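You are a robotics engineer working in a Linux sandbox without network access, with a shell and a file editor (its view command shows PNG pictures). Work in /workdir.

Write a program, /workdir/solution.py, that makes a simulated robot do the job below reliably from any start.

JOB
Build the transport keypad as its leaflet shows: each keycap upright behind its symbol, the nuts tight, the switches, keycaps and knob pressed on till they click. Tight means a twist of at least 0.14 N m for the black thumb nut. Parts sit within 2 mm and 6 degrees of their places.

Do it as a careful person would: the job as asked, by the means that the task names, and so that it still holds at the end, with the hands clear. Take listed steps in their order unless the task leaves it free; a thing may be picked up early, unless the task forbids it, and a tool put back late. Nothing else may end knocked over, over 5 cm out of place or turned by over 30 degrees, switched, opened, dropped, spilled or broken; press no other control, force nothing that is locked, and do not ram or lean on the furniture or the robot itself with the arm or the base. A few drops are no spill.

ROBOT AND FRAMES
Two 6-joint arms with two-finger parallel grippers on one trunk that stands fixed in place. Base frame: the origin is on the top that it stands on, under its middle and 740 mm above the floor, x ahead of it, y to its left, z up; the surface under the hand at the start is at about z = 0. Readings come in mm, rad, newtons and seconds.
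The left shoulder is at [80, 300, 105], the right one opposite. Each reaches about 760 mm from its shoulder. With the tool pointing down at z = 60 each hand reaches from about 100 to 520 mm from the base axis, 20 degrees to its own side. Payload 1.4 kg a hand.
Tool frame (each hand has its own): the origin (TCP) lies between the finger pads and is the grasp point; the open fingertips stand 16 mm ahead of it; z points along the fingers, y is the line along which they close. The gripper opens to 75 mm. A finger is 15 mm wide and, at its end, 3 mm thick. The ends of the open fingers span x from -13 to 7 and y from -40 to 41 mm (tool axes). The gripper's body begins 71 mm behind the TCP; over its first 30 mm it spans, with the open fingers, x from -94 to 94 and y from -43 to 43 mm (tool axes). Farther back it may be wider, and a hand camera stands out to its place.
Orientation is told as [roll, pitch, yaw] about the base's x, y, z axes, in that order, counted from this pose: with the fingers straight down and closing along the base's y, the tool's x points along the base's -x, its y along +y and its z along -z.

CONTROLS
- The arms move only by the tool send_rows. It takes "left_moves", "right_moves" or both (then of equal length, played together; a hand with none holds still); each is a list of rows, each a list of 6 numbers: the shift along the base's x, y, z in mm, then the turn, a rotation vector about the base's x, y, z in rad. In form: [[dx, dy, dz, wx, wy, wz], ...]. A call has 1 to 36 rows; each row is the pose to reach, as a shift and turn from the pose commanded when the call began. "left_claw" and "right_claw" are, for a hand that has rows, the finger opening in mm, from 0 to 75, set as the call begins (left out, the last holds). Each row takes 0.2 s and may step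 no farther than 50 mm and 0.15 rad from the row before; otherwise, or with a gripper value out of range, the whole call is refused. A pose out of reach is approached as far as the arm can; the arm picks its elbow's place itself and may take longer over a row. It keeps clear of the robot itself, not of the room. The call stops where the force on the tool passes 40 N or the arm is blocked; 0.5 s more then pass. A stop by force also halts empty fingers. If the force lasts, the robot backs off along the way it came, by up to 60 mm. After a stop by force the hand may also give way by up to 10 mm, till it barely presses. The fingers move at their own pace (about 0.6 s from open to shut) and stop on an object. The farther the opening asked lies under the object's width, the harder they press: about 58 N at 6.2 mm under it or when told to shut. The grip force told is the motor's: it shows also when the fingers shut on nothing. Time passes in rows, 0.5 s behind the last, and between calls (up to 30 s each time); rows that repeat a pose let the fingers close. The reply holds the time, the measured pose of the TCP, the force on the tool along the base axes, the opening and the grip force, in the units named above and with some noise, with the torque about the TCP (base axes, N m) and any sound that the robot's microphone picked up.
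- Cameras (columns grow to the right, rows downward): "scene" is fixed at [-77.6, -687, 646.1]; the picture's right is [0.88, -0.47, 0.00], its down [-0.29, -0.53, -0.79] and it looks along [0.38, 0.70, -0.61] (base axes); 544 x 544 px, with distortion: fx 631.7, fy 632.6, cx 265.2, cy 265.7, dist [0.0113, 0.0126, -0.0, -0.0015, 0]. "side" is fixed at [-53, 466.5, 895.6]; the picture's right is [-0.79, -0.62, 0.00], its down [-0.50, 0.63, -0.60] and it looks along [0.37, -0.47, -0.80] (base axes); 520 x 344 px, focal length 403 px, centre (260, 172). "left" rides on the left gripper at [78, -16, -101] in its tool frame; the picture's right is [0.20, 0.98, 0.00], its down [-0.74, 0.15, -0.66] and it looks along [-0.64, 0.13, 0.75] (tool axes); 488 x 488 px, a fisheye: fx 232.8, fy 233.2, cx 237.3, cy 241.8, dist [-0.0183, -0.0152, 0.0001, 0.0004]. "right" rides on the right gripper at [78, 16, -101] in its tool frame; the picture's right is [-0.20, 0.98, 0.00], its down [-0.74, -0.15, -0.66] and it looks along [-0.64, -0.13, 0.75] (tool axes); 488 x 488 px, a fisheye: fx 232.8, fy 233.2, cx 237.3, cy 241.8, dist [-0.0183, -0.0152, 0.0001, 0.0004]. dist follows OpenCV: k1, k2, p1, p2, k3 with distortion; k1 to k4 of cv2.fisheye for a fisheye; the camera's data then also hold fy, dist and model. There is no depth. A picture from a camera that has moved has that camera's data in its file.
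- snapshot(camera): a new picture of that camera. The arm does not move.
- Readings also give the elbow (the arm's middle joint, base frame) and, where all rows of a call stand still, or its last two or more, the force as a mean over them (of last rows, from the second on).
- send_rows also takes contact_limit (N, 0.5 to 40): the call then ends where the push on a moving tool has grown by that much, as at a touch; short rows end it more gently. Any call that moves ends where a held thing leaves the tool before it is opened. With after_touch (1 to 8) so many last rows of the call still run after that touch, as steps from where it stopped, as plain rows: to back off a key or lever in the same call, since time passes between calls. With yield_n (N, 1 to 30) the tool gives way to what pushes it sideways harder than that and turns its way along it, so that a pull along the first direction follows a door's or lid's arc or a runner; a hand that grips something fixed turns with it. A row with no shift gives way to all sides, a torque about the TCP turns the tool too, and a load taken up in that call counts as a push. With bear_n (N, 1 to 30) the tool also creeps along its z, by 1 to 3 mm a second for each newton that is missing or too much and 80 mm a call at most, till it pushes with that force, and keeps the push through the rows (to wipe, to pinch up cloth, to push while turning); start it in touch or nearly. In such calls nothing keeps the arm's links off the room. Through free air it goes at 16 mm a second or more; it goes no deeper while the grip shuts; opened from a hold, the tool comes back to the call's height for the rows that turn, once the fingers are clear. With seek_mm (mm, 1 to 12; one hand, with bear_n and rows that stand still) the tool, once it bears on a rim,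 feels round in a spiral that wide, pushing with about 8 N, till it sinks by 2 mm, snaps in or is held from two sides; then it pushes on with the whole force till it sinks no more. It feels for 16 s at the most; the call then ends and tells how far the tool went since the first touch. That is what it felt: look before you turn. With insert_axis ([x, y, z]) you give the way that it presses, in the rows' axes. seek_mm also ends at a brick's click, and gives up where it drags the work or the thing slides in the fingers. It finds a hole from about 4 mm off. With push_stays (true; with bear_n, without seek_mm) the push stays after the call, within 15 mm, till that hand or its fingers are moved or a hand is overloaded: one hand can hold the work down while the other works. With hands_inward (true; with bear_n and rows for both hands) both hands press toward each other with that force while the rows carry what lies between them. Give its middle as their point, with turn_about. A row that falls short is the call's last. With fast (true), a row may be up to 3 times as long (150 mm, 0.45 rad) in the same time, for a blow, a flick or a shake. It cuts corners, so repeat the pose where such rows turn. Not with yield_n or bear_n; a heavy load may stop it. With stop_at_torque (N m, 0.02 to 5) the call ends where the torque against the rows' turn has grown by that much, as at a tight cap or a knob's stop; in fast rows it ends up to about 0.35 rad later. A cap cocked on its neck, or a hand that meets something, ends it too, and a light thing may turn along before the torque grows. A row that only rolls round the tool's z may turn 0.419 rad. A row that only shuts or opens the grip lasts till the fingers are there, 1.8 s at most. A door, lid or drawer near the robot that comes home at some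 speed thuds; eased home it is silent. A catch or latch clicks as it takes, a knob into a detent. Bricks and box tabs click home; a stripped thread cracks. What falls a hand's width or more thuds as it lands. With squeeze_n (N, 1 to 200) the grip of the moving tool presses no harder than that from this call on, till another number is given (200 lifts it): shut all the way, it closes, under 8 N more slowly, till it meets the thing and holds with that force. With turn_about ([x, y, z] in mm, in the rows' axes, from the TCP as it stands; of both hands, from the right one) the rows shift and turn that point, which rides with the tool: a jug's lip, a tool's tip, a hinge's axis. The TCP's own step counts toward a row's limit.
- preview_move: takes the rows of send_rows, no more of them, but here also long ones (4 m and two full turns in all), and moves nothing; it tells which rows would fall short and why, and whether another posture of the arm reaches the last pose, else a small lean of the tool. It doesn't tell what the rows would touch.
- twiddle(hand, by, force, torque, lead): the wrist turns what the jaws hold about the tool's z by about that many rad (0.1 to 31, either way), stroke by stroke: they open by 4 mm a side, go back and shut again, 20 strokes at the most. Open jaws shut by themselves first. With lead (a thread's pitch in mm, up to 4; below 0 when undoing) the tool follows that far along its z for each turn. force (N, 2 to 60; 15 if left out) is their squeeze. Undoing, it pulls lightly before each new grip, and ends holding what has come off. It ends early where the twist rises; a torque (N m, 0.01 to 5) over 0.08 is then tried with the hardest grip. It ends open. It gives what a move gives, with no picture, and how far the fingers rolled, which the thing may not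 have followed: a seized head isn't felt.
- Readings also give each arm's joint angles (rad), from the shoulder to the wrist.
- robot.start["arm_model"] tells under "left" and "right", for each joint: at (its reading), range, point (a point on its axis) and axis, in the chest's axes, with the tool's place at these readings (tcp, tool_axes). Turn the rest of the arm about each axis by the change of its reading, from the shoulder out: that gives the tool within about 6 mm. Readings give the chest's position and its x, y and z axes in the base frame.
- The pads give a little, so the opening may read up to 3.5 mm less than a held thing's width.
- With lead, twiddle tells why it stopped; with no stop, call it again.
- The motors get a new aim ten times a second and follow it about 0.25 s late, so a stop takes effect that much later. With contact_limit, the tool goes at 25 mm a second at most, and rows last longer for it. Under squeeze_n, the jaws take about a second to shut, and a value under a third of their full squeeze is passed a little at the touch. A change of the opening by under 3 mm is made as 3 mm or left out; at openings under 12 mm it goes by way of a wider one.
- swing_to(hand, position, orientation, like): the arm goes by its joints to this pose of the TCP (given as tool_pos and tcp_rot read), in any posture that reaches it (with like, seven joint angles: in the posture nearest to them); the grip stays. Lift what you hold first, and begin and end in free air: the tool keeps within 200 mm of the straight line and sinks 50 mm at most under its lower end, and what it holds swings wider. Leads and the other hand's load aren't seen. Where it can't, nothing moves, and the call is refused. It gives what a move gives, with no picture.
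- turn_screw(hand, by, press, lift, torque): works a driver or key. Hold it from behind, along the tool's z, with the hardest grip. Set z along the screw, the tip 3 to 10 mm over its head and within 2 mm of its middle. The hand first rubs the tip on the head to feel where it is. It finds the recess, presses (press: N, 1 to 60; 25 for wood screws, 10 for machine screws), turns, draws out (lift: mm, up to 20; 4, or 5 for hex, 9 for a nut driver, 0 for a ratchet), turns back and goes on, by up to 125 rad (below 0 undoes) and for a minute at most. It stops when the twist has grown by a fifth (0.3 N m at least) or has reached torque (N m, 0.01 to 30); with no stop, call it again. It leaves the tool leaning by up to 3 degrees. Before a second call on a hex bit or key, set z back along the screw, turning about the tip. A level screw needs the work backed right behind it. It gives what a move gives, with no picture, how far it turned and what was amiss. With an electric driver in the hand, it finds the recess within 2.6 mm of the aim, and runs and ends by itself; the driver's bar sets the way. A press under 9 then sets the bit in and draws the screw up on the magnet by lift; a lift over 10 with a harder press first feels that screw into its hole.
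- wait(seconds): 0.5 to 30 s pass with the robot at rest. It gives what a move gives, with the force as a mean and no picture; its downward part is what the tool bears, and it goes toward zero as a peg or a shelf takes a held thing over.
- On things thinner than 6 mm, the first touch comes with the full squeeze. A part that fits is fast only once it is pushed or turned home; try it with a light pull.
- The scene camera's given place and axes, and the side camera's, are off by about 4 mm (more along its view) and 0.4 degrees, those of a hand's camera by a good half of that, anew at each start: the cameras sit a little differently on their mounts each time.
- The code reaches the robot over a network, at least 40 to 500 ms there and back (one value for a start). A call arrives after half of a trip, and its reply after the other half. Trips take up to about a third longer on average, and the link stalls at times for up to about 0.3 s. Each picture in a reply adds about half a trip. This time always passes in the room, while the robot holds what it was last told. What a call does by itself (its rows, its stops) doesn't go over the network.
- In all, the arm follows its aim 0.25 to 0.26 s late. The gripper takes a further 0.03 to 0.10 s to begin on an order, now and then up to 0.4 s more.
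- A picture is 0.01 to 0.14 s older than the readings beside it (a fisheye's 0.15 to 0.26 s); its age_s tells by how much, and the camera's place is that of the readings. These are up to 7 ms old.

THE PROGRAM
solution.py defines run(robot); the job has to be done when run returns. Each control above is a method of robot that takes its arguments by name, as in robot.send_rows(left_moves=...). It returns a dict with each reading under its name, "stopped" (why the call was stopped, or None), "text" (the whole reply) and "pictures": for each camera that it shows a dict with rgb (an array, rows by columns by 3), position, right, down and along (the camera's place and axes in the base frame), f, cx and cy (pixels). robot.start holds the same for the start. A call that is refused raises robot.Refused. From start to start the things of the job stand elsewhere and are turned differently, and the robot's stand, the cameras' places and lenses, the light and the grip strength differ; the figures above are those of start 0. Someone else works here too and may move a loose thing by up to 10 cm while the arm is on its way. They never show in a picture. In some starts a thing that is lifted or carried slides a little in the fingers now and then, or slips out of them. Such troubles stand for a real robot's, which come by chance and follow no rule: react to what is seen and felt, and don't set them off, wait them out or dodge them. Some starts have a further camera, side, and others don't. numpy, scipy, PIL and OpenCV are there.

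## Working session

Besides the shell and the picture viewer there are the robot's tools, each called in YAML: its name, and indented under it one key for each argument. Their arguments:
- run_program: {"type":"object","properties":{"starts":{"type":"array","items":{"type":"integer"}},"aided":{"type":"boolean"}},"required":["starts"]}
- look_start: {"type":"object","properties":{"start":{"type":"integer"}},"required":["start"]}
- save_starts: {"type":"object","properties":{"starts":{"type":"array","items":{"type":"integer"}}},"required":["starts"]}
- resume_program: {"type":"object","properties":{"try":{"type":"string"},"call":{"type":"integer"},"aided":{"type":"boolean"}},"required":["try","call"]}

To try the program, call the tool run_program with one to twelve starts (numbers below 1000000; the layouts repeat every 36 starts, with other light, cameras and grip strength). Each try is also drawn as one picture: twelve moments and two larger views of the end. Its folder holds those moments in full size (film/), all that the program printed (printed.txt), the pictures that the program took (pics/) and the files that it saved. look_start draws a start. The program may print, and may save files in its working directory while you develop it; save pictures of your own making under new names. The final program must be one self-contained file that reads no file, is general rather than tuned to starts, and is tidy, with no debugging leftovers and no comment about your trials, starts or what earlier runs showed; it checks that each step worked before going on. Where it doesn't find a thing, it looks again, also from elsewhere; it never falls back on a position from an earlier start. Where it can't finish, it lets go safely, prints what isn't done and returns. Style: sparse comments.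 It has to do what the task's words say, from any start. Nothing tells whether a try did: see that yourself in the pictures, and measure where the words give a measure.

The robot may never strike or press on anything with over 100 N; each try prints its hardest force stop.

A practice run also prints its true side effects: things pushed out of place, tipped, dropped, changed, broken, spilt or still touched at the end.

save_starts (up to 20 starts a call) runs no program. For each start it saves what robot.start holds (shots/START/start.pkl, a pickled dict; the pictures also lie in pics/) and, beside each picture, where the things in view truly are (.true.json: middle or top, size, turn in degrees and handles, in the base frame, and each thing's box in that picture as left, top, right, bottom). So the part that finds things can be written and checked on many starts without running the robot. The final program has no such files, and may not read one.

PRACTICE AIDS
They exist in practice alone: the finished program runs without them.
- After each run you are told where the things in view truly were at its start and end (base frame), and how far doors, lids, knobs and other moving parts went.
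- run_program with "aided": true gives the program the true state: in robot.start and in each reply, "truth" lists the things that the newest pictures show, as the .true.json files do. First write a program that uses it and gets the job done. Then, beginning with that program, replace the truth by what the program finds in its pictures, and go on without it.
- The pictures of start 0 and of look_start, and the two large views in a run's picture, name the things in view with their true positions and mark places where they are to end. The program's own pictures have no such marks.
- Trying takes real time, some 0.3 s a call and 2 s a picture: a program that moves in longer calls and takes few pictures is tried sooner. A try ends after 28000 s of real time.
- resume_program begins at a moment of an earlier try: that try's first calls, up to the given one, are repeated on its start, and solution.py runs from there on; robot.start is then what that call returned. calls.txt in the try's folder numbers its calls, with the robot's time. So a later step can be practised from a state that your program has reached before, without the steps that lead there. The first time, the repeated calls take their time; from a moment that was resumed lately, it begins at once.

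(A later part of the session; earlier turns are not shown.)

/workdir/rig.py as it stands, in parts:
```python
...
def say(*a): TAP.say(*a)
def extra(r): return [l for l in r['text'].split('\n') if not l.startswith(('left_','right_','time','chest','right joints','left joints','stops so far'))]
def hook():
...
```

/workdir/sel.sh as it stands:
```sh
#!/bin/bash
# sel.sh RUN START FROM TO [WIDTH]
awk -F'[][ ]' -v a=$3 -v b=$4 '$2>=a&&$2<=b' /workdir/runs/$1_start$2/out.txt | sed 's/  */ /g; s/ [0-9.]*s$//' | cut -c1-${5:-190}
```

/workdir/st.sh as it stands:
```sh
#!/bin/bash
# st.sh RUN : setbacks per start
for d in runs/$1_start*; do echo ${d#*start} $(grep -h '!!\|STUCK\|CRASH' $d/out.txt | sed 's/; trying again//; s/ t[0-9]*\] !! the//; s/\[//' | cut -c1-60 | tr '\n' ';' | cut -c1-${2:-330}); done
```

run_program:
  starts: [432,435,437,440,443,446,449,452,455,458,461,464]
  aided: true

```text
start 432: the program ran to its end; ended at 216 s after 110 calls; force stops 0; side effects: none; picture: runs/029_start432/film.png
truly, at the start (base frame, mm): keypad base middle [314.0, -1.0, 20.0], turned 154.0 degrees; circuit board middle [488.0, 269.0, 21.0], turned 162.0 degrees; switch plate middle [379.0, 267.0, 19.0], turned -90.0 degrees; black thumb nut middle [437.0, -205.0, 15.0], turned 101.0 degrees; black thumb nut middle [436.0, -249.0, 15.0], turned 99.0 degrees; key switch middle [291.0, 351.0, 16.0], turned -90.0 degrees; key switch middle [291.0, 295.0, 16.0], turned -90.0 degrees; key switch middle [291.0, 239.0, 16.0], turned -90.0 degrees; key switch middle [291.0, 183.0, 16.0], turned -90.0 degrees; key switch middle [231.0, 323.0, 16.0], turned -90.0 degrees; key switch middle [242.0, 282.0, 16.0], turned 165.0 degrees; key switch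 middle [231.0, 211.0, 16.0], turned -90.0 degrees; grey keycap middle [252.0, -225.0, 13.0], turned -94.0 degrees; blue keycap middle [320.0, -257.0, 13.0], turned -94.0 degrees; green keycap middle [252.0, -343.0, 13.0], turned -21.0 degrees; white keycap middle [312.0, -369.0, 13.0], turned -94.0 degrees
truly, at the end (base frame, mm): keypad base middle [219.0, -42.0, 20.0], turned 30.0 degrees; circuit board middle [219.0, -42.0, 30.0], turned 30.0 degrees; switch plate middle [379.0, 267.0, 19.0], turned -90.0 degrees; black thumb nut middle [437.0, -206.0, 15.0], turned 102.0 degrees; black thumb nut middle [436.0, -250.0, 15.0], turned 99.0 degrees; key switch middle [291.0, 351.0, 16.0], turned -90.0 degrees; key switch middle [291.0, 295.0, 16.0], turned -90.0 degrees; key switch middle [291.0, 239.0, 16.0], turned -90.0 degrees; key switch middle [291.0, 183.0, 16.0], turned -90.0 degrees; key switch middle [231.0, 323.0, 16.0], turned -90.0 degrees; key switch middle [242.0, 282.0, 16.0], turned 165.0 degrees; key switch middle [231.0, 211.0, 16.0], turned -90.0 degrees; grey keycap middle [252.0, -225.0, 13.0], turned -94.0 degrees; blue keycap middle [320.0, -258.0, 13.0], turned -94.0 degrees; green keycap middle [252.0, -344.0, 13.0], turned -21.0 degrees; white keycap middle [312.0, -370.0, 13.0], turned -94.0 degrees
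array([putting(arm, part, pose) for arm in self.arms])
                      ~~~~~~~^^^^^^^^^^^^^^^^^
  File "/workdir/lib.py", line 1372, in seating
    cost = np.full(bases.shape[:-2] + usable.shape, np.inf)
                   ^^^^^^^^^^^
AttributeError: 'NoneType' object has no attribute 'shape'

start 435: the program ran to its end; ended at 464 s after 196 calls; force stops 0; side effects: none; picture: runs/029_start435/film.png
truly, at the start (base frame, mm): keypad base middle [318.0, 105.0, 20.0], turned -170.0 degrees; circuit board middle [450.0, 441.0, 26.0], turned -133.0 degrees; switch plate middle [385.0, 346.0, 19.0], turned -90.0 degrees; black thumb nut middle [407.0, -132.0, 15.0], turned -178.0 degrees; black thumb nut middle [421.0, -192.0, 15.0], turned 178.0 degrees; key switch middle [316.0, 411.0, 16.0], turned -28.0 degrees; key switch middle [296.0, 358.0, 16.0], turned -60.0 degrees; key switch middle [297.0, 318.0, 16.0], turned -91.0 degrees; key switch middle [296.0, 262.0, 16.0], turned -91.0 degrees; key switch middle [238.0, 403.0, 16.0], turned -91.0 degrees; key switch middle [250.0, 365.0, 16.0], turned 34.0 degrees; key switch middle [245.0, 311.0, 16.0], turned 145.0 degrees; grey keycap middle [257.0, -160.0, 13.0], turned -92.0 degrees; blue keycap middle [315.0, -202.0, 13.0], turned -140.0 degrees; green keycap middle [244.0, -286.0, 13.0], turned 142.0 degrees; white keycap middle [322.0, -303.0, 13.0], turned -92.0 degrees
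truly, at the end (base frame, mm): keypad base middle [239.0, 31.0, 20.0], turned 149.0 degrees; circuit board middle [239.0, 31.0, 30.0], turned 150.0 degrees; switch plate middle [239.0, 30.0, 27.0], turned 149.0 degrees; black thumb nut middle [407.0, -133.0, 15.0], turned -178.0 degrees; black thumb nut middle [421.0, -192.0, 15.0], turned 178.0 degrees; key switch middle [296.0, 358.0, 16.0], turned -60.0 degrees; key switch middle [297.0, 318.0, 16.0], turned -91.0 degrees; key switch middle [296.0, 262.0, 16.0], turned -91.0 degrees; key switch middle [238.0, 403.0, 16.0], turned -91.0 degrees; key switch middle [250.0, 365.0, 16.0], turned 34.0 degrees; key switch middle [245.0, 311.0, 16.0], turned 145.0 degrees; grey keycap middle [257.0, -161.0, 13.0], turned -92.0 degrees; blue keycap middle [315.0, -203.0, 13.0], turned -140.0 degrees; green keycap middle [244.0, -287.0, 13.0], turned 142.0 degrees; white keycap middle [322.0, -303.0, 13.0], turned -92.0 degrees; red keycap middle [328.0, -135.0, 13.0], turned -92.0 degrees
BUILT

start 437: the program ran to its end; ended at 581 s after 278 calls; force stops 0; side effects: none; picture: runs/029_start437/film.png
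truly, at the start (base frame, mm): keypad base middle [341.0, 34.0, 20.0], turned 8.0 degrees; circuit board middle [430.0, 503.0, 29.0], turned -58.0 degrees; switch plate middle [385.0, 391.0, 19.0], turned -91.0 degrees; black thumb nut middle [424.0, -120.0, 15.0], turned 175.0 degrees; black thumb nut middle [419.0, -180.0, 15.0], turned 175.0 degrees; key switch middle [298.0, 477.0, 16.0], turned -91.0 degrees; key switch middle [297.0, 439.0, 16.0], turned -90.0 degrees; key switch middle [296.0, 365.0, 16.0], turned -91.0 degrees; key switch middle [295.0, 309.0, 16.0], turned -91.0 degrees; key switch middle [237.0, 449.0, 16.0], turned -91.0 degrees; key switch middle [237.0, 393.0, 16.0], turned -91.0 degrees; key switch middle [252.0, 321.0, 16.0], turned 127.0 degrees; grey keycap middle [243.0, -118.0, 13.0], turned -87.0 degrees; blue keycap middle [324.0, -173.0, 13.0], turned -95.0 degrees; green keycap middle [247.0, -251.0, 13.0], turned -95.0 degrees; white keycap middle [299.0, -273.0, 13.0], turned 21.0 degrees
truly, at the end (base frame, mm): keypad base middle [252.0, 33.0, 20.0], turned 160.0 degrees; circuit board middle [252.0, 33.0, 30.0], turned 161.0 degrees; switch plate middle [252.0, 33.0, 27.0], turned 160.0 degrees; black thumb nut middle [424.0, -122.0, 15.0], turned 175.0 degrees; black thumb nut middle [419.0, -181.0, 15.0], turned 175.0 degrees; key switch middle [298.0, 477.0, 16.0], turned -91.0 degrees; key switch middle [297.0, 439.0, 16.0], turned -90.0 degrees; key switch middle [297.0, 365.0, 16.0], turned -91.0 degrees; key switch middle [296.0, 310.0, 16.0], turned -91.0 degrees; key switch middle [238.0, 450.0, 16.0], turned -91.0 degrees; key switch middle [237.0, 394.0, 16.0], turned -91.0 degrees; key switch middle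 [252.0, 322.0, 16.0], turned 127.0 degrees; grey keycap middle [242.0, -119.0, 13.0], turned -87.0 degrees; blue keycap middle [324.0, -175.0, 13.0], turned -95.0 degrees; green keycap middle [247.0, -252.0, 13.0], turned -95.0 degrees; white keycap middle [299.0, -275.0, 13.0], turned 21.0 degrees
BUILT

start 440: the program ran to its end; ended at 579 s after 230 calls; force stops 0; side effects: none; picture: runs/029_start440/film.png
truly, at the start (base frame, mm): keypad base middle [304.0, -189.0, 20.0], turned -12.0 degrees; circuit board middle [509.0, 225.0, 20.0], turned -136.0 degrees; switch plate middle [377.0, 185.0, 19.0], turned -86.0 degrees; black thumb nut middle [411.0, -330.0, 15.0], turned 176.0 degrees; black thumb nut middle [407.0, -390.0, 15.0], turned 176.0 degrees; key switch middle [284.0, 263.0, 16.0], turned -86.0 degrees; key switch middle [288.0, 207.0, 16.0], turned -86.0 degrees; key switch middle [292.0, 151.0, 16.0], turned -86.0 degrees; key switch middle [296.0, 95.0, 16.0], turned -86.0 degrees; key switch middle [226.0, 231.0, 16.0], turned -86.0 degrees; key switch middle [240.0, 183.0, 16.0], turned -164.0 degrees; key switch middle [234.0, 119.0, 16.0], turned -86.0 degrees; grey keycap middle [244.0, -353.0, 13.0], turned -94.0 degrees; blue keycap middle [312.0, -386.0, 13.0], turned -94.0 degrees; green keycap middle [228.0, -463.0, 13.0], turned -170.0 degrees; white keycap middle [316.0, -516.0, 13.0], turned -118.0 degrees
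truly, at the end (base frame, mm): keypad base middle [250.0, -55.0, 20.0], turned -160.0 degrees; circuit board middle [250.0, -55.0, 30.0], turned -160.0 degrees; switch plate middle [249.0, -56.0, 27.0], turned -160.0 degrees; black thumb nut middle [351.0, -314.0, 15.0], turned 170.0 degrees; black thumb nut middle [407.0, -390.0, 15.0], turned 176.0 degrees; key switch middle [296.0, 95.0, 16.0], turned -86.0 degrees; key switch middle [234.0, 119.0, 16.0], turned -86.0 degrees; grey keycap middle [244.0, -353.0, 13.0], turned -94.0 degrees; blue keycap middle [312.0, -386.0, 13.0], turned -94.0 degrees; green keycap middle [228.0, -463.0, 13.0], turned -170.0 degrees; white keycap middle [316.0, -516.0, 13.0], turned -118.0 degrees; red keycap middle [316.0, -330.0, 13.0], turned -94.0 degrees; yellow keycap middle [240.0, -409.0, 13.0], turned -94.0 degrees; purple keycap middle [308.0, -441.0, 13.0], turned -94.0 degrees; jog knob middle [401.0, -480.0, 17.0], turned 176.0 degrees; keycap board middle [330.0, -415.0, 4.0], turned -94.0 degrees
BUILT

start 443: the program ran to its end; ended at 555 s after 294 calls; force stops 0; side effects: none; picture: runs/029_start443/film.png
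truly, at the start (base frame, mm): keypad base middle [340.0, 48.0, 20.0], turned -26.0 degrees; circuit board middle [422.0, 443.0, 28.0], turned 98.0 degrees; switch plate middle [379.0, 333.0, 19.0], turned -87.0 degrees; black thumb nut middle [416.0, -115.0, 15.0], turned -180.0 degrees; black thumb nut middle [436.0, -181.0, 15.0], turned -122.0 degrees; key switch middle [287.0, 413.0, 16.0], turned -87.0 degrees; key switch middle [290.0, 357.0, 16.0], turned -87.0 degrees; key switch middle [311.0, 307.0, 16.0], turned 125.0 degrees; key switch middle [295.0, 245.0, 16.0], turned -87.0 degrees; key switch middle [228.0, 382.0, 16.0], turned -87.0 degrees; key switch middle [231.0, 326.0, 16.0], turned -87.0 degrees; key switch middle [234.0, 270.0, 16.0], turned -87.0 degrees; grey keycap middle [251.0, -149.0, 13.0], turned -90.0 degrees; blue keycap middle [321.0, -177.0, 13.0], turned -90.0 degrees; green keycap middle [251.0, -261.0, 13.0], turned -90.0 degrees; white keycap middle [331.0, -280.0, 13.0], turned 17.0 degrees
truly, at the end (base frame, mm): keypad base middle [245.0, 29.0, 20.0], turned 160.0 degrees; circuit board middle [245.0, 29.0, 30.0], turned 160.0 degrees; switch plate middle [246.0, 29.0, 27.0], turned 160.0 degrees; black thumb nut middle [416.0, -116.0, 15.0], turned -180.0 degrees; black thumb nut middle [436.0, -182.0, 15.0], turned -122.0 degrees; key switch middle [287.0, 413.0, 16.0], turned -87.0 degrees; key switch middle [290.0, 357.0, 16.0], turned -87.0 degrees; key switch middle [311.0, 307.0, 16.0], turned 125.0 degrees; key switch middle [261.0, 287.0, 16.0], turned -87.0 degrees; key switch middle [228.0, 382.0, 16.0], turned -87.0 degrees; key switch middle [231.0, 326.0, 16.0], turned -87.0 degrees; key switch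 middle [234.0, 270.0, 16.0], turned -87.0 degrees; grey keycap middle [251.0, -150.0, 13.0], turned -90.0 degrees; blue keycap middle [321.0, -178.0, 13.0], turned -90.0 degrees; green keycap middle [251.0, -262.0, 13.0], turned -90.0 degrees; white keycap middle [331.0, -281.0, 13.0], turned 17.0 degrees
BUILT

start 446: the program ran to its end; ended at 600 s after 315 calls; force stops 0; side effects: none; picture: runs/029_start446/film.png
truly, at the start (base frame, mm): keypad base middle [346.0, 51.0, 20.0], turned -35.0 degrees; circuit board middle [413.0, 473.0, 29.0], turned -54.0 degrees; switch plate middle [374.0, 368.0, 19.0], turned -89.0 degrees; black thumb nut middle [421.0, -133.0, 15.0], turned -180.0 degrees; black thumb nut middle [421.0, -193.0, 15.0], turned -180.0 degrees; key switch middle [285.0, 450.0, 16.0], turned -89.0 degrees; key switch middle [286.0, 394.0, 16.0], turned -89.0 degrees; key switch middle [286.0, 338.0, 16.0], turned -89.0 degrees; key switch middle [287.0, 282.0, 16.0], turned -89.0 degrees; key switch middle [210.0, 433.0, 16.0], turned 157.0 degrees; key switch middle [222.0, 379.0, 16.0], turned 18.0 degrees; key switch middle [227.0, 309.0, 16.0], turned -89.0 degrees; grey keycap middle [256.0, -167.0, 13.0], turned -90.0 degrees; blue keycap middle [325.0, -177.0, 13.0], turned 101.0 degrees; green keycap middle [270.0, -280.0, 13.0], turned 51.0 degrees; white keycap middle [326.0, -307.0, 13.0], turned -90.0 degrees
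truly, at the end (base frame, mm): keypad base middle [235.0, 28.0, 20.0], turned -31.0 degrees; circuit board middle [235.0, 27.0, 30.0], turned -31.0 degrees; switch plate middle [262.0, 69.0, 10.0], turned -31.0 degrees; black thumb nut middle [421.0, -133.0, 15.0], turned -180.0 degrees; black thumb nut middle [421.0, -193.0, 15.0], turned -180.0 degrees; key switch middle [285.0, 450.0, 16.0], turned -89.0 degrees; key switch middle [286.0, 394.0, 16.0], turned -89.0 degrees; key switch middle [286.0, 338.0, 16.0], turned -89.0 degrees; key switch middle [287.0, 282.0, 16.0], turned -89.0 degrees; key switch middle [210.0, 433.0, 16.0], turned 157.0 degrees; key switch middle [222.0, 379.0, 16.0], turned 18.0 degrees; key switch middle [227.0, 309.0, 16.0], turned -89.0 degrees; grey keycap middle [256.0, -167.0, 13.0], turned -90.0 degrees; blue keycap middle [325.0, -177.0, 13.0], turned 101.0 degrees; green keycap middle [270.0, -280.0, 13.0], turned 51.0 degrees; white keycap middle [326.0, -307.0, 13.0], turned -90.0 degrees
STUCK the plate could not be fitted

start 449: the program ran to its end; ended at 631 s after 326 calls; force stops 0; side effects: none; picture: runs/029_start449/film.png
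truly, at the start (base frame, mm): keypad base middle [330.0, 35.0, 20.0], turned -15.0 degrees; circuit board middle [455.0, 389.0, 28.0], turned 8.0 degrees; switch plate middle [377.0, 313.0, 19.0], turned -87.0 degrees; black thumb nut middle [397.0, -128.0, 15.0], turned -175.0 degrees; black thumb nut middle [402.0, -187.0, 15.0], turned -175.0 degrees; key switch middle [291.0, 384.0, 16.0], turned 150.0 degrees; key switch middle [288.0, 337.0, 16.0], turned -87.0 degrees; key switch middle [290.0, 281.0, 16.0], turned -87.0 degrees; key switch middle [293.0, 225.0, 16.0], turned -87.0 degrees; key switch middle [219.0, 378.0, 16.0], turned 153.0 degrees; key switch middle [229.0, 306.0, 16.0], turned -87.0 degrees; key switch middle [232.0, 250.0, 16.0], turned -87.0 degrees; grey keycap middle [235.0, -175.0, 13.0], turned -85.0 degrees; blue keycap middle [299.0, -201.0, 13.0], turned -88.0 degrees; green keycap middle [244.0, -287.0, 13.0], turned -85.0 degrees; white keycap middle [307.0, -292.0, 13.0], turned -53.0 degrees
truly, at the end (base frame, mm): keypad base middle [258.0, 26.0, 20.0], turned -21.0 degrees; circuit board middle [258.0, 25.0, 30.0], turned -21.0 degrees; switch plate middle [257.0, 26.0, 27.0], turned -21.0 degrees; black thumb nut middle [397.0, -128.0, 15.0], turned -175.0 degrees; black thumb nut middle [402.0, -187.0, 15.0], turned -175.0 degrees; key switch middle [288.0, 337.0, 16.0], turned -87.0 degrees; key switch middle [290.0, 281.0, 16.0], turned -87.0 degrees; key switch middle [293.0, 225.0, 16.0], turned -87.0 degrees; key switch middle [229.0, 306.0, 16.0], turned -87.0 degrees; key switch middle [232.0, 250.0, 16.0], turned -87.0 degrees; grey keycap middle [235.0, -175.0, 13.0], turned -85.0 degrees; blue keycap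 middle [299.0, -201.0, 13.0], turned -88.0 degrees; green keycap middle [244.0, -287.0, 13.0], turned -85.0 degrees; white keycap middle [307.0, -292.0, 13.0], turned -53.0 degrees; red keycap middle [303.0, -141.0, 13.0], turned -85.0 degrees; yellow keycap middle [251.0, -247.0, 13.0], turned 20.0 degrees
BUILT

start 452: the program ran to its end; ended at 531 s after 260 calls; force stops 0; side effects: none; picture: runs/029_start452/film.png
truly, at the start (base frame, mm): keypad base middle [317.0, 51.0, 20.0], turned -171.0 degrees; circuit board middle [422.0, 327.0, 29.0], turned 110.0 degrees; switch plate middle [374.0, 318.0, 19.0], turned -90.0 degrees; black thumb nut middle [399.0, -170.0, 15.0], turned -172.0 degrees; black thumb nut middle [400.0, -246.0, 15.0], turned 68.0 degrees; key switch middle [286.0, 401.0, 16.0], turned -90.0 degrees; key switch middle [286.0, 345.0, 16.0], turned -90.0 degrees; key switch middle [291.0, 302.0, 16.0], turned -46.0 degrees; key switch middle [287.0, 233.0, 16.0], turned -90.0 degrees; key switch middle [238.0, 366.0, 16.0], turned -66.0 degrees; key switch middle [226.0, 317.0, 16.0], turned -90.0 degrees; key switch middle [239.0, 260.0, 16.0], turned -13.0 degrees; grey keycap middle [232.0, -245.0, 13.0], turned -161.0 degrees; blue keycap middle [313.0, -244.0, 13.0], turned -82.0 degrees; green keycap middle [242.0, -350.0, 13.0], turned 76.0 degrees; white keycap middle [328.0, -355.0, 13.0], turned -82.0 degrees
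truly, at the end (base frame, mm): keypad base middle [224.0, -46.0, 20.0], turned -150.0 degrees; circuit board middle [224.0, -46.0, 30.0], turned -150.0 degrees; switch plate middle [224.0, -47.0, 27.0], turned -150.0 degrees; black thumb nut middle [399.0, -170.0, 15.0], turned -172.0 degrees; black thumb nut middle [400.0, -246.0, 15.0], turned 68.0 degrees; key switch middle [286.0, 401.0, 16.0], turned -90.0 degrees; key switch middle [286.0, 345.0, 16.0], turned -90.0 degrees; key switch middle [291.0, 302.0, 16.0], turned -46.0 degrees; key switch middle [286.0, 232.0, 16.0], turned -89.0 degrees; key switch middle [226.0, 317.0, 16.0], turned -90.0 degrees; key switch middle [239.0, 260.0, 16.0], turned -13.0 degrees; grey keycap middle [232.0, -245.0, 13.0], turned -161.0 degrees; blue keycap middle [313.0, -244.0, 13.0], turned -82.0 degrees; green keycap middle [242.0, -350.0, 13.0], turned 76.0 degrees; white keycap middle [328.0, -355.0, 13.0], turned -82.0 degrees; red keycap middle [306.0, -188.0, 13.0], turned -82.0 degrees
BUILT

start 455: the program ran to its end; ended at 484 s after 253 calls; force stops 0; side effects: none; picture: runs/029_start455/film.png
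truly, at the start (base frame, mm): keypad base middle [220.0, 62.0, 20.0], turned -28.0 degrees; circuit board middle [460.0, 466.0, 26.0], turned 29.0 degrees; switch plate middle [335.0, 387.0, 19.0], turned -89.0 degrees; black thumb nut middle [352.0, -132.0, 15.0], turned -177.0 degrees; black thumb nut middle [356.0, -192.0, 15.0], turned -177.0 degrees; key switch middle [255.0, 452.0, 16.0], turned 138.0 degrees; key switch middle [246.0, 414.0, 16.0], turned -89.0 degrees; key switch middle [247.0, 358.0, 16.0], turned -89.0 degrees; key switch middle [248.0, 302.0, 16.0], turned -89.0 degrees; key switch middle [204.0, 425.0, 16.0], turned 140.0 degrees; key switch middle [187.0, 386.0, 16.0], turned -89.0 degrees; key switch middle [187.0, 330.0, 16.0], turned -89.0 degrees; grey keycap middle [190.0, -175.0, 13.0], turned -87.0 degrees; blue keycap middle [265.0, -215.0, 13.0], turned -163.0 degrees; green keycap middle [196.0, -287.0, 13.0], turned -87.0 degrees; white keycap middle [267.0, -311.0, 13.0], turned -87.0 degrees
truly, at the end (base frame, mm): keypad base middle [245.0, 31.0, 20.0], turned -30.0 degrees; circuit board middle [246.0, 30.0, 30.0], turned -30.0 degrees; switch plate middle [246.0, 30.0, 27.0], turned -30.0 degrees; black thumb nut middle [352.0, -132.0, 15.0], turned -177.0 degrees; black thumb nut middle [356.0, -192.0, 15.0], turned -177.0 degrees; key switch middle [255.0, 452.0, 16.0], turned 138.0 degrees; key switch middle [246.0, 414.0, 16.0], turned -89.0 degrees; key switch middle [204.0, 425.0, 16.0], turned 140.0 degrees; key switch middle [187.0, 386.0, 16.0], turned -89.0 degrees; grey keycap middle [190.0, -175.0, 13.0], turned -87.0 degrees; blue keycap middle [265.0, -215.0, 13.0], turned -163.0 degrees; green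 keycap middle [196.0, -287.0, 13.0], turned -87.0 degrees; white keycap middle [267.0, -311.0, 13.0], turned -87.0 degrees; red keycap middle [255.0, -125.0, 13.0], turned -172.0 degrees; yellow keycap middle [181.0, -227.0, 13.0], turned 17.0 degrees; purple keycap middle [264.0, -255.0, 13.0], turned -87.0 degrees
BUILT

start 458: the program ran to its end; ended at 409 s after 145 calls; force stops 0; side effects: none; picture: runs/029_start458/film.png
truly, at the start (base frame, mm): keypad base middle [364.0, 35.0, 20.0], turned -176.0 degrees; circuit board middle [504.0, 418.0, 25.0], turned 8.0 degrees; switch plate middle [379.0, 338.0, 19.0], turned -94.0 degrees; black thumb nut middle [399.0, -120.0, 15.0], turned 178.0 degrees; black thumb nut middle [397.0, -180.0, 15.0], turned 178.0 degrees; key switch middle [310.0, 442.0, 16.0], turned 29.0 degrees; key switch middle [292.0, 371.0, 16.0], turned -93.0 degrees; key switch middle [289.0, 315.0, 16.0], turned -93.0 degrees; key switch middle [282.0, 274.0, 16.0], turned 0.0 degrees; key switch middle [234.0, 402.0, 16.0], turned -93.0 degrees; key switch middle [231.0, 346.0, 16.0], turned -93.0 degrees; key switch middle [228.0, 290.0, 16.0], turned -93.0 degrees; grey keycap middle [233.0, -148.0, 13.0], turned -92.0 degrees; blue keycap middle [302.0, -178.0, 13.0], turned -92.0 degrees; green keycap middle [240.0, -245.0, 13.0], turned -104.0 degrees; white keycap middle [294.0, -270.0, 13.0], turned -92.0 degrees
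truly, at the end (base frame, mm): keypad base middle [240.0, 46.0, 20.0], turned -30.0 degrees; circuit board middle [284.0, 119.0, 4.0], turned -26.0 degrees; switch plate middle [379.0, 338.0, 19.0], turned -94.0 degrees; black thumb nut middle [399.0, -120.0, 15.0], turned 178.0 degrees; black thumb nut middle [397.0, -180.0, 15.0], turned 178.0 degrees; key switch middle [310.0, 442.0, 16.0], turned 29.0 degrees; key switch middle [292.0, 371.0, 16.0], turned -93.0 degrees; key switch middle [289.0, 315.0, 16.0], turned -93.0 degrees; key switch middle [282.0, 274.0, 16.0], turned 0.0 degrees; key switch middle [231.0, 346.0, 16.0], turned -93.0 degrees; key switch middle [228.0, 290.0, 16.0], turned -93.0 degrees; grey keycap middle [233.0, -148.0, 13.0], turned -92.0 degrees; blue keycap middle [302.0, -178.0, 13.0], turned -92.0 degrees; green keycap middle [240.0, -245.0, 13.0], turned -104.0 degrees; white keycap middle [294.0, -270.0, 13.0], turned -92.0 degrees; red keycap middle [304.0, -122.0, 13.0], turned -92.0 degrees
STUCK the board is not to be found

start 461: the program ran to its end; ended at 464 s after 237 calls; force stops 0; side effects: none; picture: runs/029_start461/film.png
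truly, at the start (base frame, mm): keypad base middle [260.0, 88.0, 20.0], turned 158.0 degrees; circuit board middle [484.0, 438.0, 24.0], turned -165.0 degrees; switch plate middle [373.0, 385.0, 19.0], turned -78.0 degrees; black thumb nut middle [421.0, -133.0, 15.0], turned 180.0 degrees; black thumb nut middle [411.0, -205.0, 15.0], turned 66.0 degrees; key switch middle [296.0, 477.0, 16.0], turned -157.0 degrees; key switch middle [283.0, 401.0, 16.0], turned -85.0 degrees; key switch middle [288.0, 346.0, 16.0], turned -85.0 degrees; key switch middle [293.0, 290.0, 16.0], turned -85.0 degrees; key switch middle [221.0, 424.0, 16.0], turned -85.0 degrees; key switch middle [226.0, 368.0, 16.0], turned -85.0 degrees; key switch middle [231.0, 312.0, 16.0], turned -85.0 degrees; grey keycap middle [256.0, -167.0, 13.0], turned -90.0 degrees; blue keycap middle [326.0, -195.0, 13.0], turned -90.0 degrees; green keycap middle [256.0, -279.0, 13.0], turned -90.0 degrees; white keycap middle [326.0, -307.0, 13.0], turned -90.0 degrees
truly, at the end (base frame, mm): keypad base middle [233.0, 34.0, 20.0], turned 150.0 degrees; circuit board middle [233.0, 34.0, 30.0], turned 150.0 degrees; switch plate middle [233.0, 34.0, 27.0], turned 150.0 degrees; black thumb nut middle [421.0, -134.0, 15.0], turned -180.0 degrees; black thumb nut middle [411.0, -206.0, 15.0], turned 66.0 degrees; key switch middle [296.0, 477.0, 16.0], turned -157.0 degrees; key switch middle [283.0, 401.0, 16.0], turned -85.0 degrees; key switch middle [221.0, 424.0, 16.0], turned -85.0 degrees; key switch middle [226.0, 368.0, 16.0], turned -85.0 degrees; grey keycap middle [256.0, -168.0, 13.0], turned -90.0 degrees; blue keycap middle [326.0, -196.0, 13.0], turned -90.0 degrees; green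 keycap middle [256.0, -280.0, 13.0], turned -90.0 degrees; white keycap middle [326.0, -308.0, 13.0], turned -90.0 degrees; red keycap middle [308.0, -148.0, 13.0], turned -82.0 degrees; yellow keycap middle [237.0, -212.0, 13.0], turned -55.0 degrees; purple keycap middle [326.0, -252.0, 13.0], turned -90.0 degrees
BUILT

start 464: the program ran to its end; ended at 464 s after 237 calls; force stops 0; side effects: none; picture: runs/029_start464/film.png
truly, at the start (base frame, mm): keypad base middle [298.0, 81.0, 20.0], turned 13.0 degrees; circuit board middle [446.0, 415.0, 28.0], turned 173.0 degrees; switch plate middle [380.0, 336.0, 19.0], turned -89.0 degrees; black thumb nut middle [396.0, -142.0, 15.0], turned 180.0 degrees; black thumb nut middle [396.0, -202.0, 15.0], turned 180.0 degrees; key switch middle [280.0, 413.0, 16.0], turned -17.0 degrees; key switch middle [291.0, 362.0, 16.0], turned -88.0 degrees; key switch middle [293.0, 306.0, 16.0], turned -88.0 degrees; key switch middle [294.0, 250.0, 16.0], turned -88.0 degrees; key switch middle [211.0, 400.0, 16.0], turned 23.0 degrees; key switch middle [227.0, 318.0, 16.0], turned -40.0 degrees; key switch middle [233.0, 276.0, 16.0], turned -88.0 degrees; grey keycap middle [231.0, -175.0, 13.0], turned -90.0 degrees; blue keycap middle [301.0, -203.0, 13.0], turned -90.0 degrees; green keycap middle [225.0, -274.0, 13.0], turned 67.0 degrees; white keycap middle [301.0, -315.0, 13.0], turned -90.0 degrees
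truly, at the end (base frame, mm): keypad base middle [241.0, 23.0, 20.0], turned 148.0 degrees; circuit board middle [241.0, 23.0, 30.0], turned 149.0 degrees; switch plate middle [240.0, 23.0, 27.0], turned 149.0 degrees; black thumb nut middle [396.0, -143.0, 15.0], turned 180.0 degrees; black thumb nut middle [396.0, -203.0, 15.0], turned 180.0 degrees; key switch middle [211.0, 400.0, 16.0], turned 23.0 degrees; key switch middle [227.0, 318.0, 16.0], turned -40.0 degrees; key switch middle [233.0, 276.0, 16.0], turned -88.0 degrees; grey keycap middle [231.0, -177.0, 13.0], turned -90.0 degrees; blue keycap middle [301.0, -205.0, 13.0], turned -90.0 degrees; green keycap middle [225.0, -276.0, 13.0], turned 67.0 degrees; white keycap middle [301.0, -317.0, 13.0], turned -90.0 degrees; red keycap middle [301.0, -149.0, 13.0], turned -90.0 degrees; yellow keycap middle [231.0, -233.0, 13.0], turned -90.0 degrees; purple keycap middle [301.0, -261.0, 13.0], turned -90.0 degrees; jog knob middle [379.0, -273.0, 17.0], turned 172.0 degrees
BUILT
```

```bash
cd /workdir; ./st.sh 029 600; grep -h 'PLAN\|DROP' runs/029_start{432,446,458}/out.txt
```

```text
432 54 base slipped out;107 board slipped out;110 t216] CRASH Traceback (most recent call last):;
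435 52 base slipped out;98 board slipped out;141 plate slipped out;157 plate slipped out;
437 52 base slipped out;125 plate slipped out;142 plate slipped out;145 t303] !! no way to move the plate;150 t324] !! no way to move the plate;169 t386] !! something is in the way of the fingers;185 plate is not held right;202 plate slipped out;218 plate slipped out;236 plate slipped out;
440 52 base slipped out;121 plate slipped out;129 plate is not where it was;141 plate slipped out;164 plate slipped out;180 plate is not held right;193 plate slipped out;
443 83 board slipped out;102 board slipped out;148 plate slipped out;175 plate is not held right;197 plate is not held right;216 plate slipped out;237 plate slipped out;258 plate is not held right;
446 52 base slipped out;98 board slipped out;141 plate slipped out;154 plate slipped out;168 plate slipped out;194 plate slipped out;212 plate is not held right;227 plate slipped out;241 plate slipped out;255 plate slipped out;276 plate is not held right;301 base is not where it was;302 t582] STUCK the plate could not be fitted;
449 47 base slipped out;98 board slipped out;116 board slipped out;160 plate slipped out;172 plate slipped out;193 plate is not held right;209 plate is not held right;230 plate is not held right;252 plate is not held right;273 plate is not held right;291 plate slipped out;
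452 85 board slipped out;104 board slipped out;117 board slipped out;160 plate slipped out;175 plate slipped out;193 plate is not held right;218 plate slipped out;223 plate is not where it was;
455 81 board slipped out;96 board slipped out;139 plate slipped out;160 plate is not held right;181 plate is not held right;203 plate is not held right;222 plate slipped out;
458 83 board slipped out;101 board slipped out;144 t403] STUCK the board is not to be found;
461 56 base slipped out;98 board slipped out;146 plate slipped out;175 plate slipped out;196 plate is not held right;
464 80 board slipped out;96 board slipped out;139 plate slipped out;155 plate slipped out;175 plate slipped out;194 plate slipped out;
[0 t0] PLAN ['board', 'plate', 'plate', 'base'] False
[54 t120] DROP base [293. -33.  33.] 
[107 t212] DROP board [222. -43.  56.] [ 1.  0. 56.]
[0 t0] PLAN ['board', 'plate', 'plate', 'base'] False
[52 t120] DROP base [237.  33.  32.] 
[98 t205] DROP board [334. 159.  79.] [ 23. 162.  79.]
[141 t280] DROP plate [252.  57.  56.] [ 2. 34. 56.]
[194 t384] DROP plate [249.  55.  55.] [ 0. 30. 55.]
[0 t0] PLAN ['board', 'plate', 'plate', 'board'] False
[83 t186] DROP board [233.  46.  78.] [-1. -0. 78.]
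[101 t227] DROP board [251.  70.  77.] [ 3. 29. 77.]
```

```bash
cd /workdir && ./sel.sh 029 432 92 112 220
```

```text
[92 t186] l 5 [446.1 281.2 37.1] y-18.1 t7.2 F [ 0.9 -0.1 0.4] Tz 0.00 w 64.00 0.10 head pan, tilt: [-0.016, 1.005]
[93 t186] fit board 0.78 378 s0 [-0.12 -0.02 0.08 -0.06 -0.04 -0.03] sd [0.3 0.25 0.3 ]
[94 t187] l 1 [447.8 281.9 28.1] y-17.9 t7.5 F [0. 0.2 0.2] Tz -0.02 w 64.00 0.10 head pan, tilt: [-0.016, 1.005]
[95 t188] l 1 [446.7 281.8 27.1] y-17.9 t7.3 F [-0.4 -0.8 -1.1] Tz -0.03 w 64.00 0.10 head pan, tilt: [-0.016, 1.005]
[96 t188] l 1 [446.5 281.9 27.3] y-17.9 t7.3 F [-1.1 0. -1. ] Tz 0.00 w 64.00 0.20 head pan, tilt: [-0.016, 1.005]
[97 t189] l 1 [446.3 281.9 27.4] y-17.9 t7.3 F [-0.3 0. -1.1] Tz -0.03 w 64.00 0.00 head pan, tilt: [-0.016, 1.005]
[98 t190] l 1 [446.5 282. 28.4] y-17.9 t7.3 F [-0.7 0.9 -1. ] Tz -0.03 w 64.00 0.10 head pan, tilt: [-0.016, 1.005]
[99 t191] l 1 [446.6 282. 28.5] y-17.9 t7.3 F [-0.5 -0. -0.5] Tz -0.01 w 64.00 0.10 head pan, tilt: [-0.016, 1.005]
[100 t193] l 6 {'n': 30, 'claw': 0.0} [446.5 281.6 28.5] y-17.9 t7.3 F [ 0.5 0. -0.2] Tz 0.00 w 49.20 26.00 head pan, tilt: [-0.016, 1.005]
[100 t193] # grip board -0.80 [-0.19 -0.12 -0.15 0.19 0.07 0. ]
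[101 t195] l 5 [444.1 281.7 46. ] y-18.0 t6.8 F [ 0.1 -0.1 -1.6] Tz 0.03 w 49.20 25.40 head pan, tilt: [-0.016, 1.005]
[102 t196] l 1 [445.9 281.3 50.4] y-17.9 t7.4 F [-2.8 -0.2 -1.9] Tz -0.02 w 49.20 25.10 head pan, tilt: [-0.016, 1.005]
[102 t196] # route 2.00 2.00 70 (0, 500)
[103 t205] l 36 [248.9 8. 69.2] y-149.8 t12.4 F [-0. 0.1 0.4] Tz -0.02 w 49.20 25.10 head pan, tilt: [-0.016, 1.005]
[104 t205] fit base 0.81 155 s0 [-0.31 0.19 -0.18 0.03 -0.08 0.04] sd [0.79 0.91 0.62]
[104 t205] fit board 0.72 338 s0 [-0.15 0.14 0.69 -0.33 -0.13 -0.21] sd [1.03 1.07 2.16]
[104 t205] # route 2.00 2.00 70 (0, 500)
[105 t208] l 7 [263.6 -19.3 65.9] y-149.9 t12.4 F [ 0.1 -1.1 0.5] Tz -0.02 w 49.20 25.60 head pan, tilt: [-0.016, 1.005]
[106 t208] l 1 {'claw': 57.2} [263.4 -18.9 65. ] y-149.8 t12.4 F [ 1. -1.1 0.7] Tz -0.04 w 57.10 0.10 head pan, tilt: [-0.016, 1.005]
[107 t212] l 3 {'claw': 0.0} [263.3 -18.8 64.9] y-149.8 t12.4 F [ 0.2 -0. 0.2] Tz 0.00 w 0.00 0.00 head pan, tilt: [-0.016, 1.005]
[107 t212] DROP board [222. -43. 56.] [ 1. 0. 56.]
[107 t212] !! the board slipped out; trying again
[108 t213] l 3 [263.1 -20.9 79.6] y-149.9 t12.9 F [-0.9 0.8 -0.2] Tz 0.01 w 0.00 0.00 head pan, tilt: [-0.016, 1.005]
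[108 t213] == fit_on board cpu57
[108 t213] == find board cpu57
[108 t213] # route 9.00 9.00 30 (0, 500)
[109 t216] l 11 {'claw': 75.0} [213.5 -53. 90.1] y-99.4 t11.2 F [ 0.1 0.1 -0.1] Tz -0.01 w 74.90 0.10 head pan, tilt: [-0.016, 1.005]
[110 t216] fit base 0.41 237 s1 [-0.3 -0.31 -0.25 0.05 0.23 -0.02] sd [0.69 0.67 0.63]
[110 t216] fit base 0.39 226 s2 [ 0.69 -0.5 -0.67 -0.08 0.24 -0.03] sd [2.12 2.11 0.63]
[110 t216] fit base 0.36 214 s1 [ 2.72 -0.04 0.35 0.22 0.02 0.08] sd [8.03 8.03 0.63]
[110 t216] fit base 0.37 234 s2 [-5.81 0.29 -0.3 0.03 -0.35 -0.09] sd [10.14 10.14 0.64]
[110 t216] fit base 0.37 233 s2 [-5.81 0.29 -0.3 0.03 -0.35 -0.09] sd [10.33 10.34 0.64]
[110 t216] fit base 0.37 233 s2 [-5.81 0.29 -0.3 0.03 -0.36 -0.09] sd [12.91 12.92 0.64]
[110 t216] fit board 0.60 267 s0 [-1.58 1.44 4.4 -0.13 0.07 0.32] sd [10.14 10.14 8.02]
[110 t216] CRASH Traceback (most recent call last):
[110 t216] END rack [348.96 264.81 -0.05 -0.02 0. -0.3 ] 
[110 t216] END tray [ 339.48 -290.07 -0.04 -0.02 0. -4.12] 
[110 t216] END base None False
[110 t216] END board [220.57 -43.76 22.37 -0.15 0.03 30.32] False
[110 t216] END plate [382.31 264.56 19.91 0.07 -0.12 -90.45] False
[110 t216] END nut [ 437.47 -252.87 8.01 -0. 0. -0.46] False
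[110 t216] END nut [ 438.57 -209.01 8. -0. 0. -4.88] False
[110 t216] END switch [294.68 348.65 8. 0. 0. -0.41] False
[110 t216] END switch [293.77 180.95 7.99 -0. -0. 0.44] False
[110 t216] END switch [294.32 292.69 8. 0. -0. -0.43] False
[110 t216] END switch [245.61 280.06 8. -0. 0. 75.16] False
[110 t216] END switch [294.28 237.05 8. -0. -0. 0.93] False
[110 t216] END switch [234.21 209.43 8. -0. 0. -1.86] False
[110 t216] END switch [234.89 320.97 8. 0. -0. -0.08] False
[110 t216] END grey [ 254.16 -227.72 8. 0. 0. -93.91] False
[110 t216] END blue [ 321.88 -260.5 8. 0. -0. -94.32] False
[110 t216] END green [ 253.67 -345.8 8. -0. -0. -21.24] False
[110 t216] END white [ 313.77 -371.99 7.99 -0. 0. -4.34] False
[110 t216] END red [ 345.19 -201.91 8. 0. -0. 55.43] False
[110 t216] END yellow [ 250.2 -283.55 8.01 0. 0. -93.93] False
[110 t216] END purple [ 317.89 -316.23 8.01 -0. -0. -3.85] False
[110 t216] END knob [ 366.72 -267.58 8.01 0. 0. -3. ] False
[110 t216] cpu68
```

```bash
cd /workdir && sed -i 's/ head pan, tilt.*\]//' runs/029_*/out.txt; sed -i "s/'stops so far'))/'stops so far','head pan'))/" rig.py; for s in 437 440 443 446 449 452 455 461 464; do echo "--- $s"; grep -h 'PLAN\|DROP\|# grip plate\|!!\|== pick.*plate' runs/029_start$s/out.txt | sed 's/  */ /g' | sed 's/; trying again//' | awk '/plate/' | cut -c1-110 | tr '\n' '|' | sed 's/ t[0-9]*\]//g; s/plate //g; s/the //g; s/cpu[0-9]*//g' ; echo; done
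```

```text
--- 437
[0 PLAN ['board', 'plate', 'plate', 'base'] False|[112 == pick left ((0), (26)) |[120 # grip -0.30 [-0.34 -0.11 0.77 0.12 0.21 -0.09]|[125 DROP [363. 135. 80.] [ -70. -139. 80.]|[125 !! slipped out|[128 == pick left ((0), (30)) |[135 # grip -0.30 [-0.41 0.57 1.47 -0.13 0.24 -0.28]|[142 DROP [249. 19. 74.] [-2. 10. 74.]|[142 !! slipped out|[145 !! no way to move plate|[150 !! no way to move plate|[157 == pick right ((0), (84)) |[172 == pick right ((0), (96)) |[184 # grip -9.00 [-2.58 -0.22 -1.64 -0. -0.8 -0.04]|[185 !! is not held right|[188 == pick right ((0), (72)) |[201 # grip -1.40 [-1.54 0.61 -0.36 0.11 -0.59 -0.11]|[202 !! slipped out|[205 == pick right ((0), (72)) |[217 # grip -1.40 [-1.29 -0.32 -0.27 -0.18 -0.37 -0.05]|[218 !! slipped out|[221 == pick right ((0), (72)) |[235 # grip -1.40 [-1.23 0.29 -0.46 -0.05 -0.27 -0.07]|[236 !! slipped out|[239 == pick right ((0), (72)) |[255 # grip -1.40 [ 1.11 0.19 0.62 -0.08 0.08 0.21]|
--- 440
[0 PLAN ['board', 'plate', 'plate', 'base'] True|[109 == pick left ((0), (24)) |[116 # grip -0.70 [ 0.74 0.42 0.23 -0.1 0.04 -0.16]|[121 DROP [245. -92. 58.] [-1. 33. 58.]|[121 !! slipped out|[126 == pick right ((0), (84)) |[129 !! is not where it was|[132 == pick right ((0), (84)) |[140 # grip -1.40 [ 0.18 -0.48 0.14 -0.07 -0.07 0.37]|[141 !! slipped out|[144 == pick right ((0), (84)) |[156 # grip -1.40 [ 0.2 0.76 0.94 0.14 -0.29 -0.18]|[164 DROP [244. -91. 64.] [ 1. 32. 64.]|[164 !! slipped out|[167 == pick right ((0), (84)) |[179 # grip -9.00 [-0.17 -0.13 -1.01 -0. 0.15 0.24]|[180 !! is not held right|[183 == pick right ((0), (72)) |[192 # grip -1.40 [-0.2 -0.42 -0.04 0.1 -0.19 0.2 ]|[193 !! slipped out|[196 == pick right ((0), (96)) |[206 # grip -1.40 [ 0.33 -1.04 0.44 -0.03 -0.43 -0.29]|
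--- 443
[0 PLAN ['board', 'plate', 'plate', 'board'] True|[135 == pick left ((0), (26)) |[143 # grip -0.60 [-1.01 -0.05 0.41 0.01 -0.01 -0.26]|[148 DROP [263. 20. 77.] [-16. 4. 77.]|[148 !! slipped out|[155 == pick right ((0), (84)) |[174 # grip -9.00 [-1.3 -2.32 -0.27 0.23 -0.43 -0.54]|[175 !! is not held right|[178 == pick right ((0), (96)) |[196 # grip -9.00 [-0.83 1.03 -0.31 -0.3 -0.29 0.03]|[197 !! is not held right|[200 == pick right ((0), (84)) |[211 # grip -1.20 [-1.76 -0.23 0.21 0.16 -0.45 -0.06]|[216 DROP [253. -5. 77.] [-17. 32. 77.]|[216 !! slipped out|[219 == pick right ((0), (84)) |[236 # grip -1.60 [ 0.62 0.67 0.82 -0.23 0.33 0.28]|[237 !! slipped out|[240 == pick right ((0), (84)) |[257 # grip -9.00 [-1.25 -0.02 -1.03 -0.18 -0.36 0.36]|[258 !! is not held right|[261 == pick right ((0), (96)) |[270 # grip -1.40 [-0.04 0.02 -0.37 -0.01 -0.03 -0.16]|
--- 446
[0 PLAN ['board', 'plate', 'plate', 'base'] False|[127 == pick left ((0), (24)) |[137 # grip -0.70 [ 0.63 0.33 0.25 -0.03 0.06 0.06]|[141 DROP [252. 57. 56.] [ 2. 34. 56.]|[141 !! slipped out|[144 == pick left ((0), (84)) |[153 # grip -1.40 [ 0.14 -0.07 -0.2 -0.05 0.15 0.04]|[154 !! slipped out|[157 == pick left ((0), (84)) |[167 # grip -1.40 [ 0.13 0.76 -0.48 -0.05 -0.09 -0.02]|[168 !! slipped out|[171 == pick left ((0), (84)) |[189 # grip -1.40 [ 1.34 -1.23 0.39 0.17 0.43 0.22]|[194 DROP [249. 55. 55.] [ 0. 30. 55.]|[194 !! slipped out|[197 == pick left ((0), (84)) |[211 # grip -9.00 [-0.38 1.55 -0.67 -0.38 -0.08 0.3 ]|[212 !! is not held right|[215 == pick left ((0), (96)) |[226 # grip -1.40 [-0.05 2.17 0.34 -0.03 -0.12 0.2 ]|[227 !! slipped out|[230 == pick left ((0), (96)) |[240 # grip -1.40 [ 0.28 0.74 -0.27 -0.14 -0.08 0.09]|[241 !! slipped out|[244 == pick left ((0), (96)) |[254 # grip -1.40 [ 0.09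 0.65 -0.34 -0.35 -0.12 0.08]|[255 !! slipped out|[258 == pick left ((0), (96)) |[275 # grip -9.00 [-0.28 1.22 -0.99 -0.36 0.03 0.03]|[276 !! is not held right|[279 == pick left ((0), (72)) |[296 # grip -1.40 [ 1.8 0.41 1.29 -0.36 0.43 0.12]|
--- 449
[0 PLAN ['board', 'plate', 'plate', 'board'] True|[147 == pick left ((0), (24)) |[155 # grip -0.60 [ 0.77 -0.1 0.39 -0.35 0. -0.04]|[160 DROP [263. 62. 77.] [ 2. 35. 77.]|[160 !! slipped out|[163 == pick left ((0), (84)) |[171 # grip -1.50 [-0.26 0.54 -0.36 -0.07 0.08 -0.22]|[172 !! slipped out|[175 == pick left ((0), (84)) |[192 # grip -9.00 [ 0.81 0.11 -0.86 -0.31 0.13 0.25]|[193 !! is not held right|[196 == pick left ((0), (96)) |[208 # grip -9.00 [-0.03 0.27 -0.94 -0.16 -0.02 -0.38]|[209 !! is not held right|[212 == pick left ((0), (72)) |[229 # grip -9.00 [ 0.1 0.4 -0.61 -0.33 0.09 0.13]|[230 !! is not held right|[233 == pick left ((0), (108)) |[251 # grip -9.00 [ 0.31 -0.47 -0.58 -0.13 -0.02 -0.02]|[252 !! is not held right|[255 == pick left ((0), (60)) |[272 # grip -9.00 [-0.18 1.11 -0.63 -0.26 -0.07 0.05]|[273 !! is not held right|[276 == pick left ((0), (92)) |[286 # grip -1.30 [ 0.83 0.14 -0.29 0. 0.53 -0.32]|[291 DROP [277. 77. 79.] [10. 54. 79.]|[291 !! slipped out|[294 == pick left ((0), (92)) |[303 # grip -1.30 [ 0.95 -0.17 -0.34 -0.13 1.11 -0.47]|
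--- 452
[0 PLAN ['board', 'plate', 'plate', 'board'] False|[151 == pick left ((0), (26)) |[158 # grip -0.60 [-0.32 -0.09 1.64 -0.06 0.04 -0.2 ]|[160 !! slipped out|[163 == pick left ((0), (26)) |[170 # grip -0.60 [-0.41 0.22 1.61 -0.36 -0.05 -0.28]|[175 DROP [277. -38. 64.] [-51. 22. 64.]|[175 !! slipped out|[178 == pick right ((0), (84)) |[192 # grip -9.00 [ 0.32 -0.88 -1.61 0.32 -0.08 0.07]|[193 !! is not held right|[196 == pick right ((0), (96)) |[212 # grip -1.30 [-0.06 -0.98 1.24 0.45 -0.35 -0.14]|[218 DROP [240. -70. 57.] [-3. 34. 57.]|[218 !! slipped out|[221 == pick right ((0), (84)) |[223 !! is not where it was|[226 == pick right ((0), (84)) |[238 # grip -1.30 [ 0.97 -0.15 0.29 -0.13 0.12 0.1 ]|
--- 455
[0 PLAN ['board', 'plate', 'plate', 'board'] False|[127 == pick left ((0), (24)) |[134 # grip -0.60 [ 0.22 -1.25 0.51 0.04 0.08 -0.02]|[139 DROP [260. 68. 78.] [ 1. 44. 78.]|[139 !! slipped out|[142 == pick left ((0), (84)) |[159 # grip -9.00 [-0.73 1.53 -2.09 -0.38 0.34 0.24]|[160 !! is not held right|[163 == pick left ((0), (96)) |[180 # grip -9.00 [-0.31 1.18 -0.88 -0.43 -0.2 0.04]|[181 !! is not held right|[184 == pick left ((0), (72)) |[202 # grip -9.00 [ 0.18 1.09 -1.04 -0.29 0.3 -0.1 ]|[203 !! is not held right|[206 == pick left ((0), (86)) |[217 # grip -1.40 [ 0.13 0.64 -0.21 0.01 0.45 -0.24]|[222 DROP [250. 55. 56.] [-1. 28. 56.]|[222 !! slipped out|[225 == pick left ((0), (94)) |[232 # grip -1.40 [-0.74 1. -0.38 0.1 -0.31 0.05]|
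--- 461
[0 PLAN ['board', 'plate', 'plate', 'base'] True|[133 == pick left ((0), (26)) |[141 # grip -0.40 [-0.52 0.01 0.55 -0.19 0.03 -0.15]|[146 DROP [220. 3. 57.] [-1. 30. 57.]|[146 !! slipped out|[149 == pick right ((0), (84)) |[168 # grip -1.40 [ 0.68 0.35 -0.03 -0.2 0.15 0.13]|[175 DROP [222. 7. 57.] [-1. 28. 57.]|[175 !! slipped out|[178 == pick right ((0), (84)) |[195 # grip -9.00 [-3.04 -0.25 -1.52 0.11 -0.48 -0.07]|[196 !! is not held right|[199 == pick right ((0), (94)) |[215 # grip -1.40 [-0.77 -0.43 -0.3 0.23 -0.07 -0.02]|
--- 464
[0 PLAN ['board', 'plate', 'plate', 'board'] True|[126 == pick left ((0), (26)) |[134 # grip -0.40 [-0.48 0.77 1.9 -0.09 0.04 -0.33]|[139 DROP [331. 102. 63.] [ -36. -109. 63.]|[139 !! slipped out|[142 == pick left ((0), (78)) |[154 # grip -1.50 [ 1.37 0.62 -0.87 -0.09 0.38 0.45]|[155 !! slipped out|[158 == pick left ((0), (78)) |[170 # grip -1.40 [0.49 0.27 0.69 0.06 0.16 0.02]|[175 DROP [229. -2. 59.] [-0. 33. 59.]|[175 !! slipped out|[178 == pick right ((0), (84)) |[192 # grip -1.50 [-1.2 -0.31 0.05 0.09 -0.66 0.1 ]|[194 !! slipped out|[197 == pick right ((0), (84)) |[212 # grip -1.50 [ 1.31 0.76 1.7 -0.18 0.21 0.31]|
```

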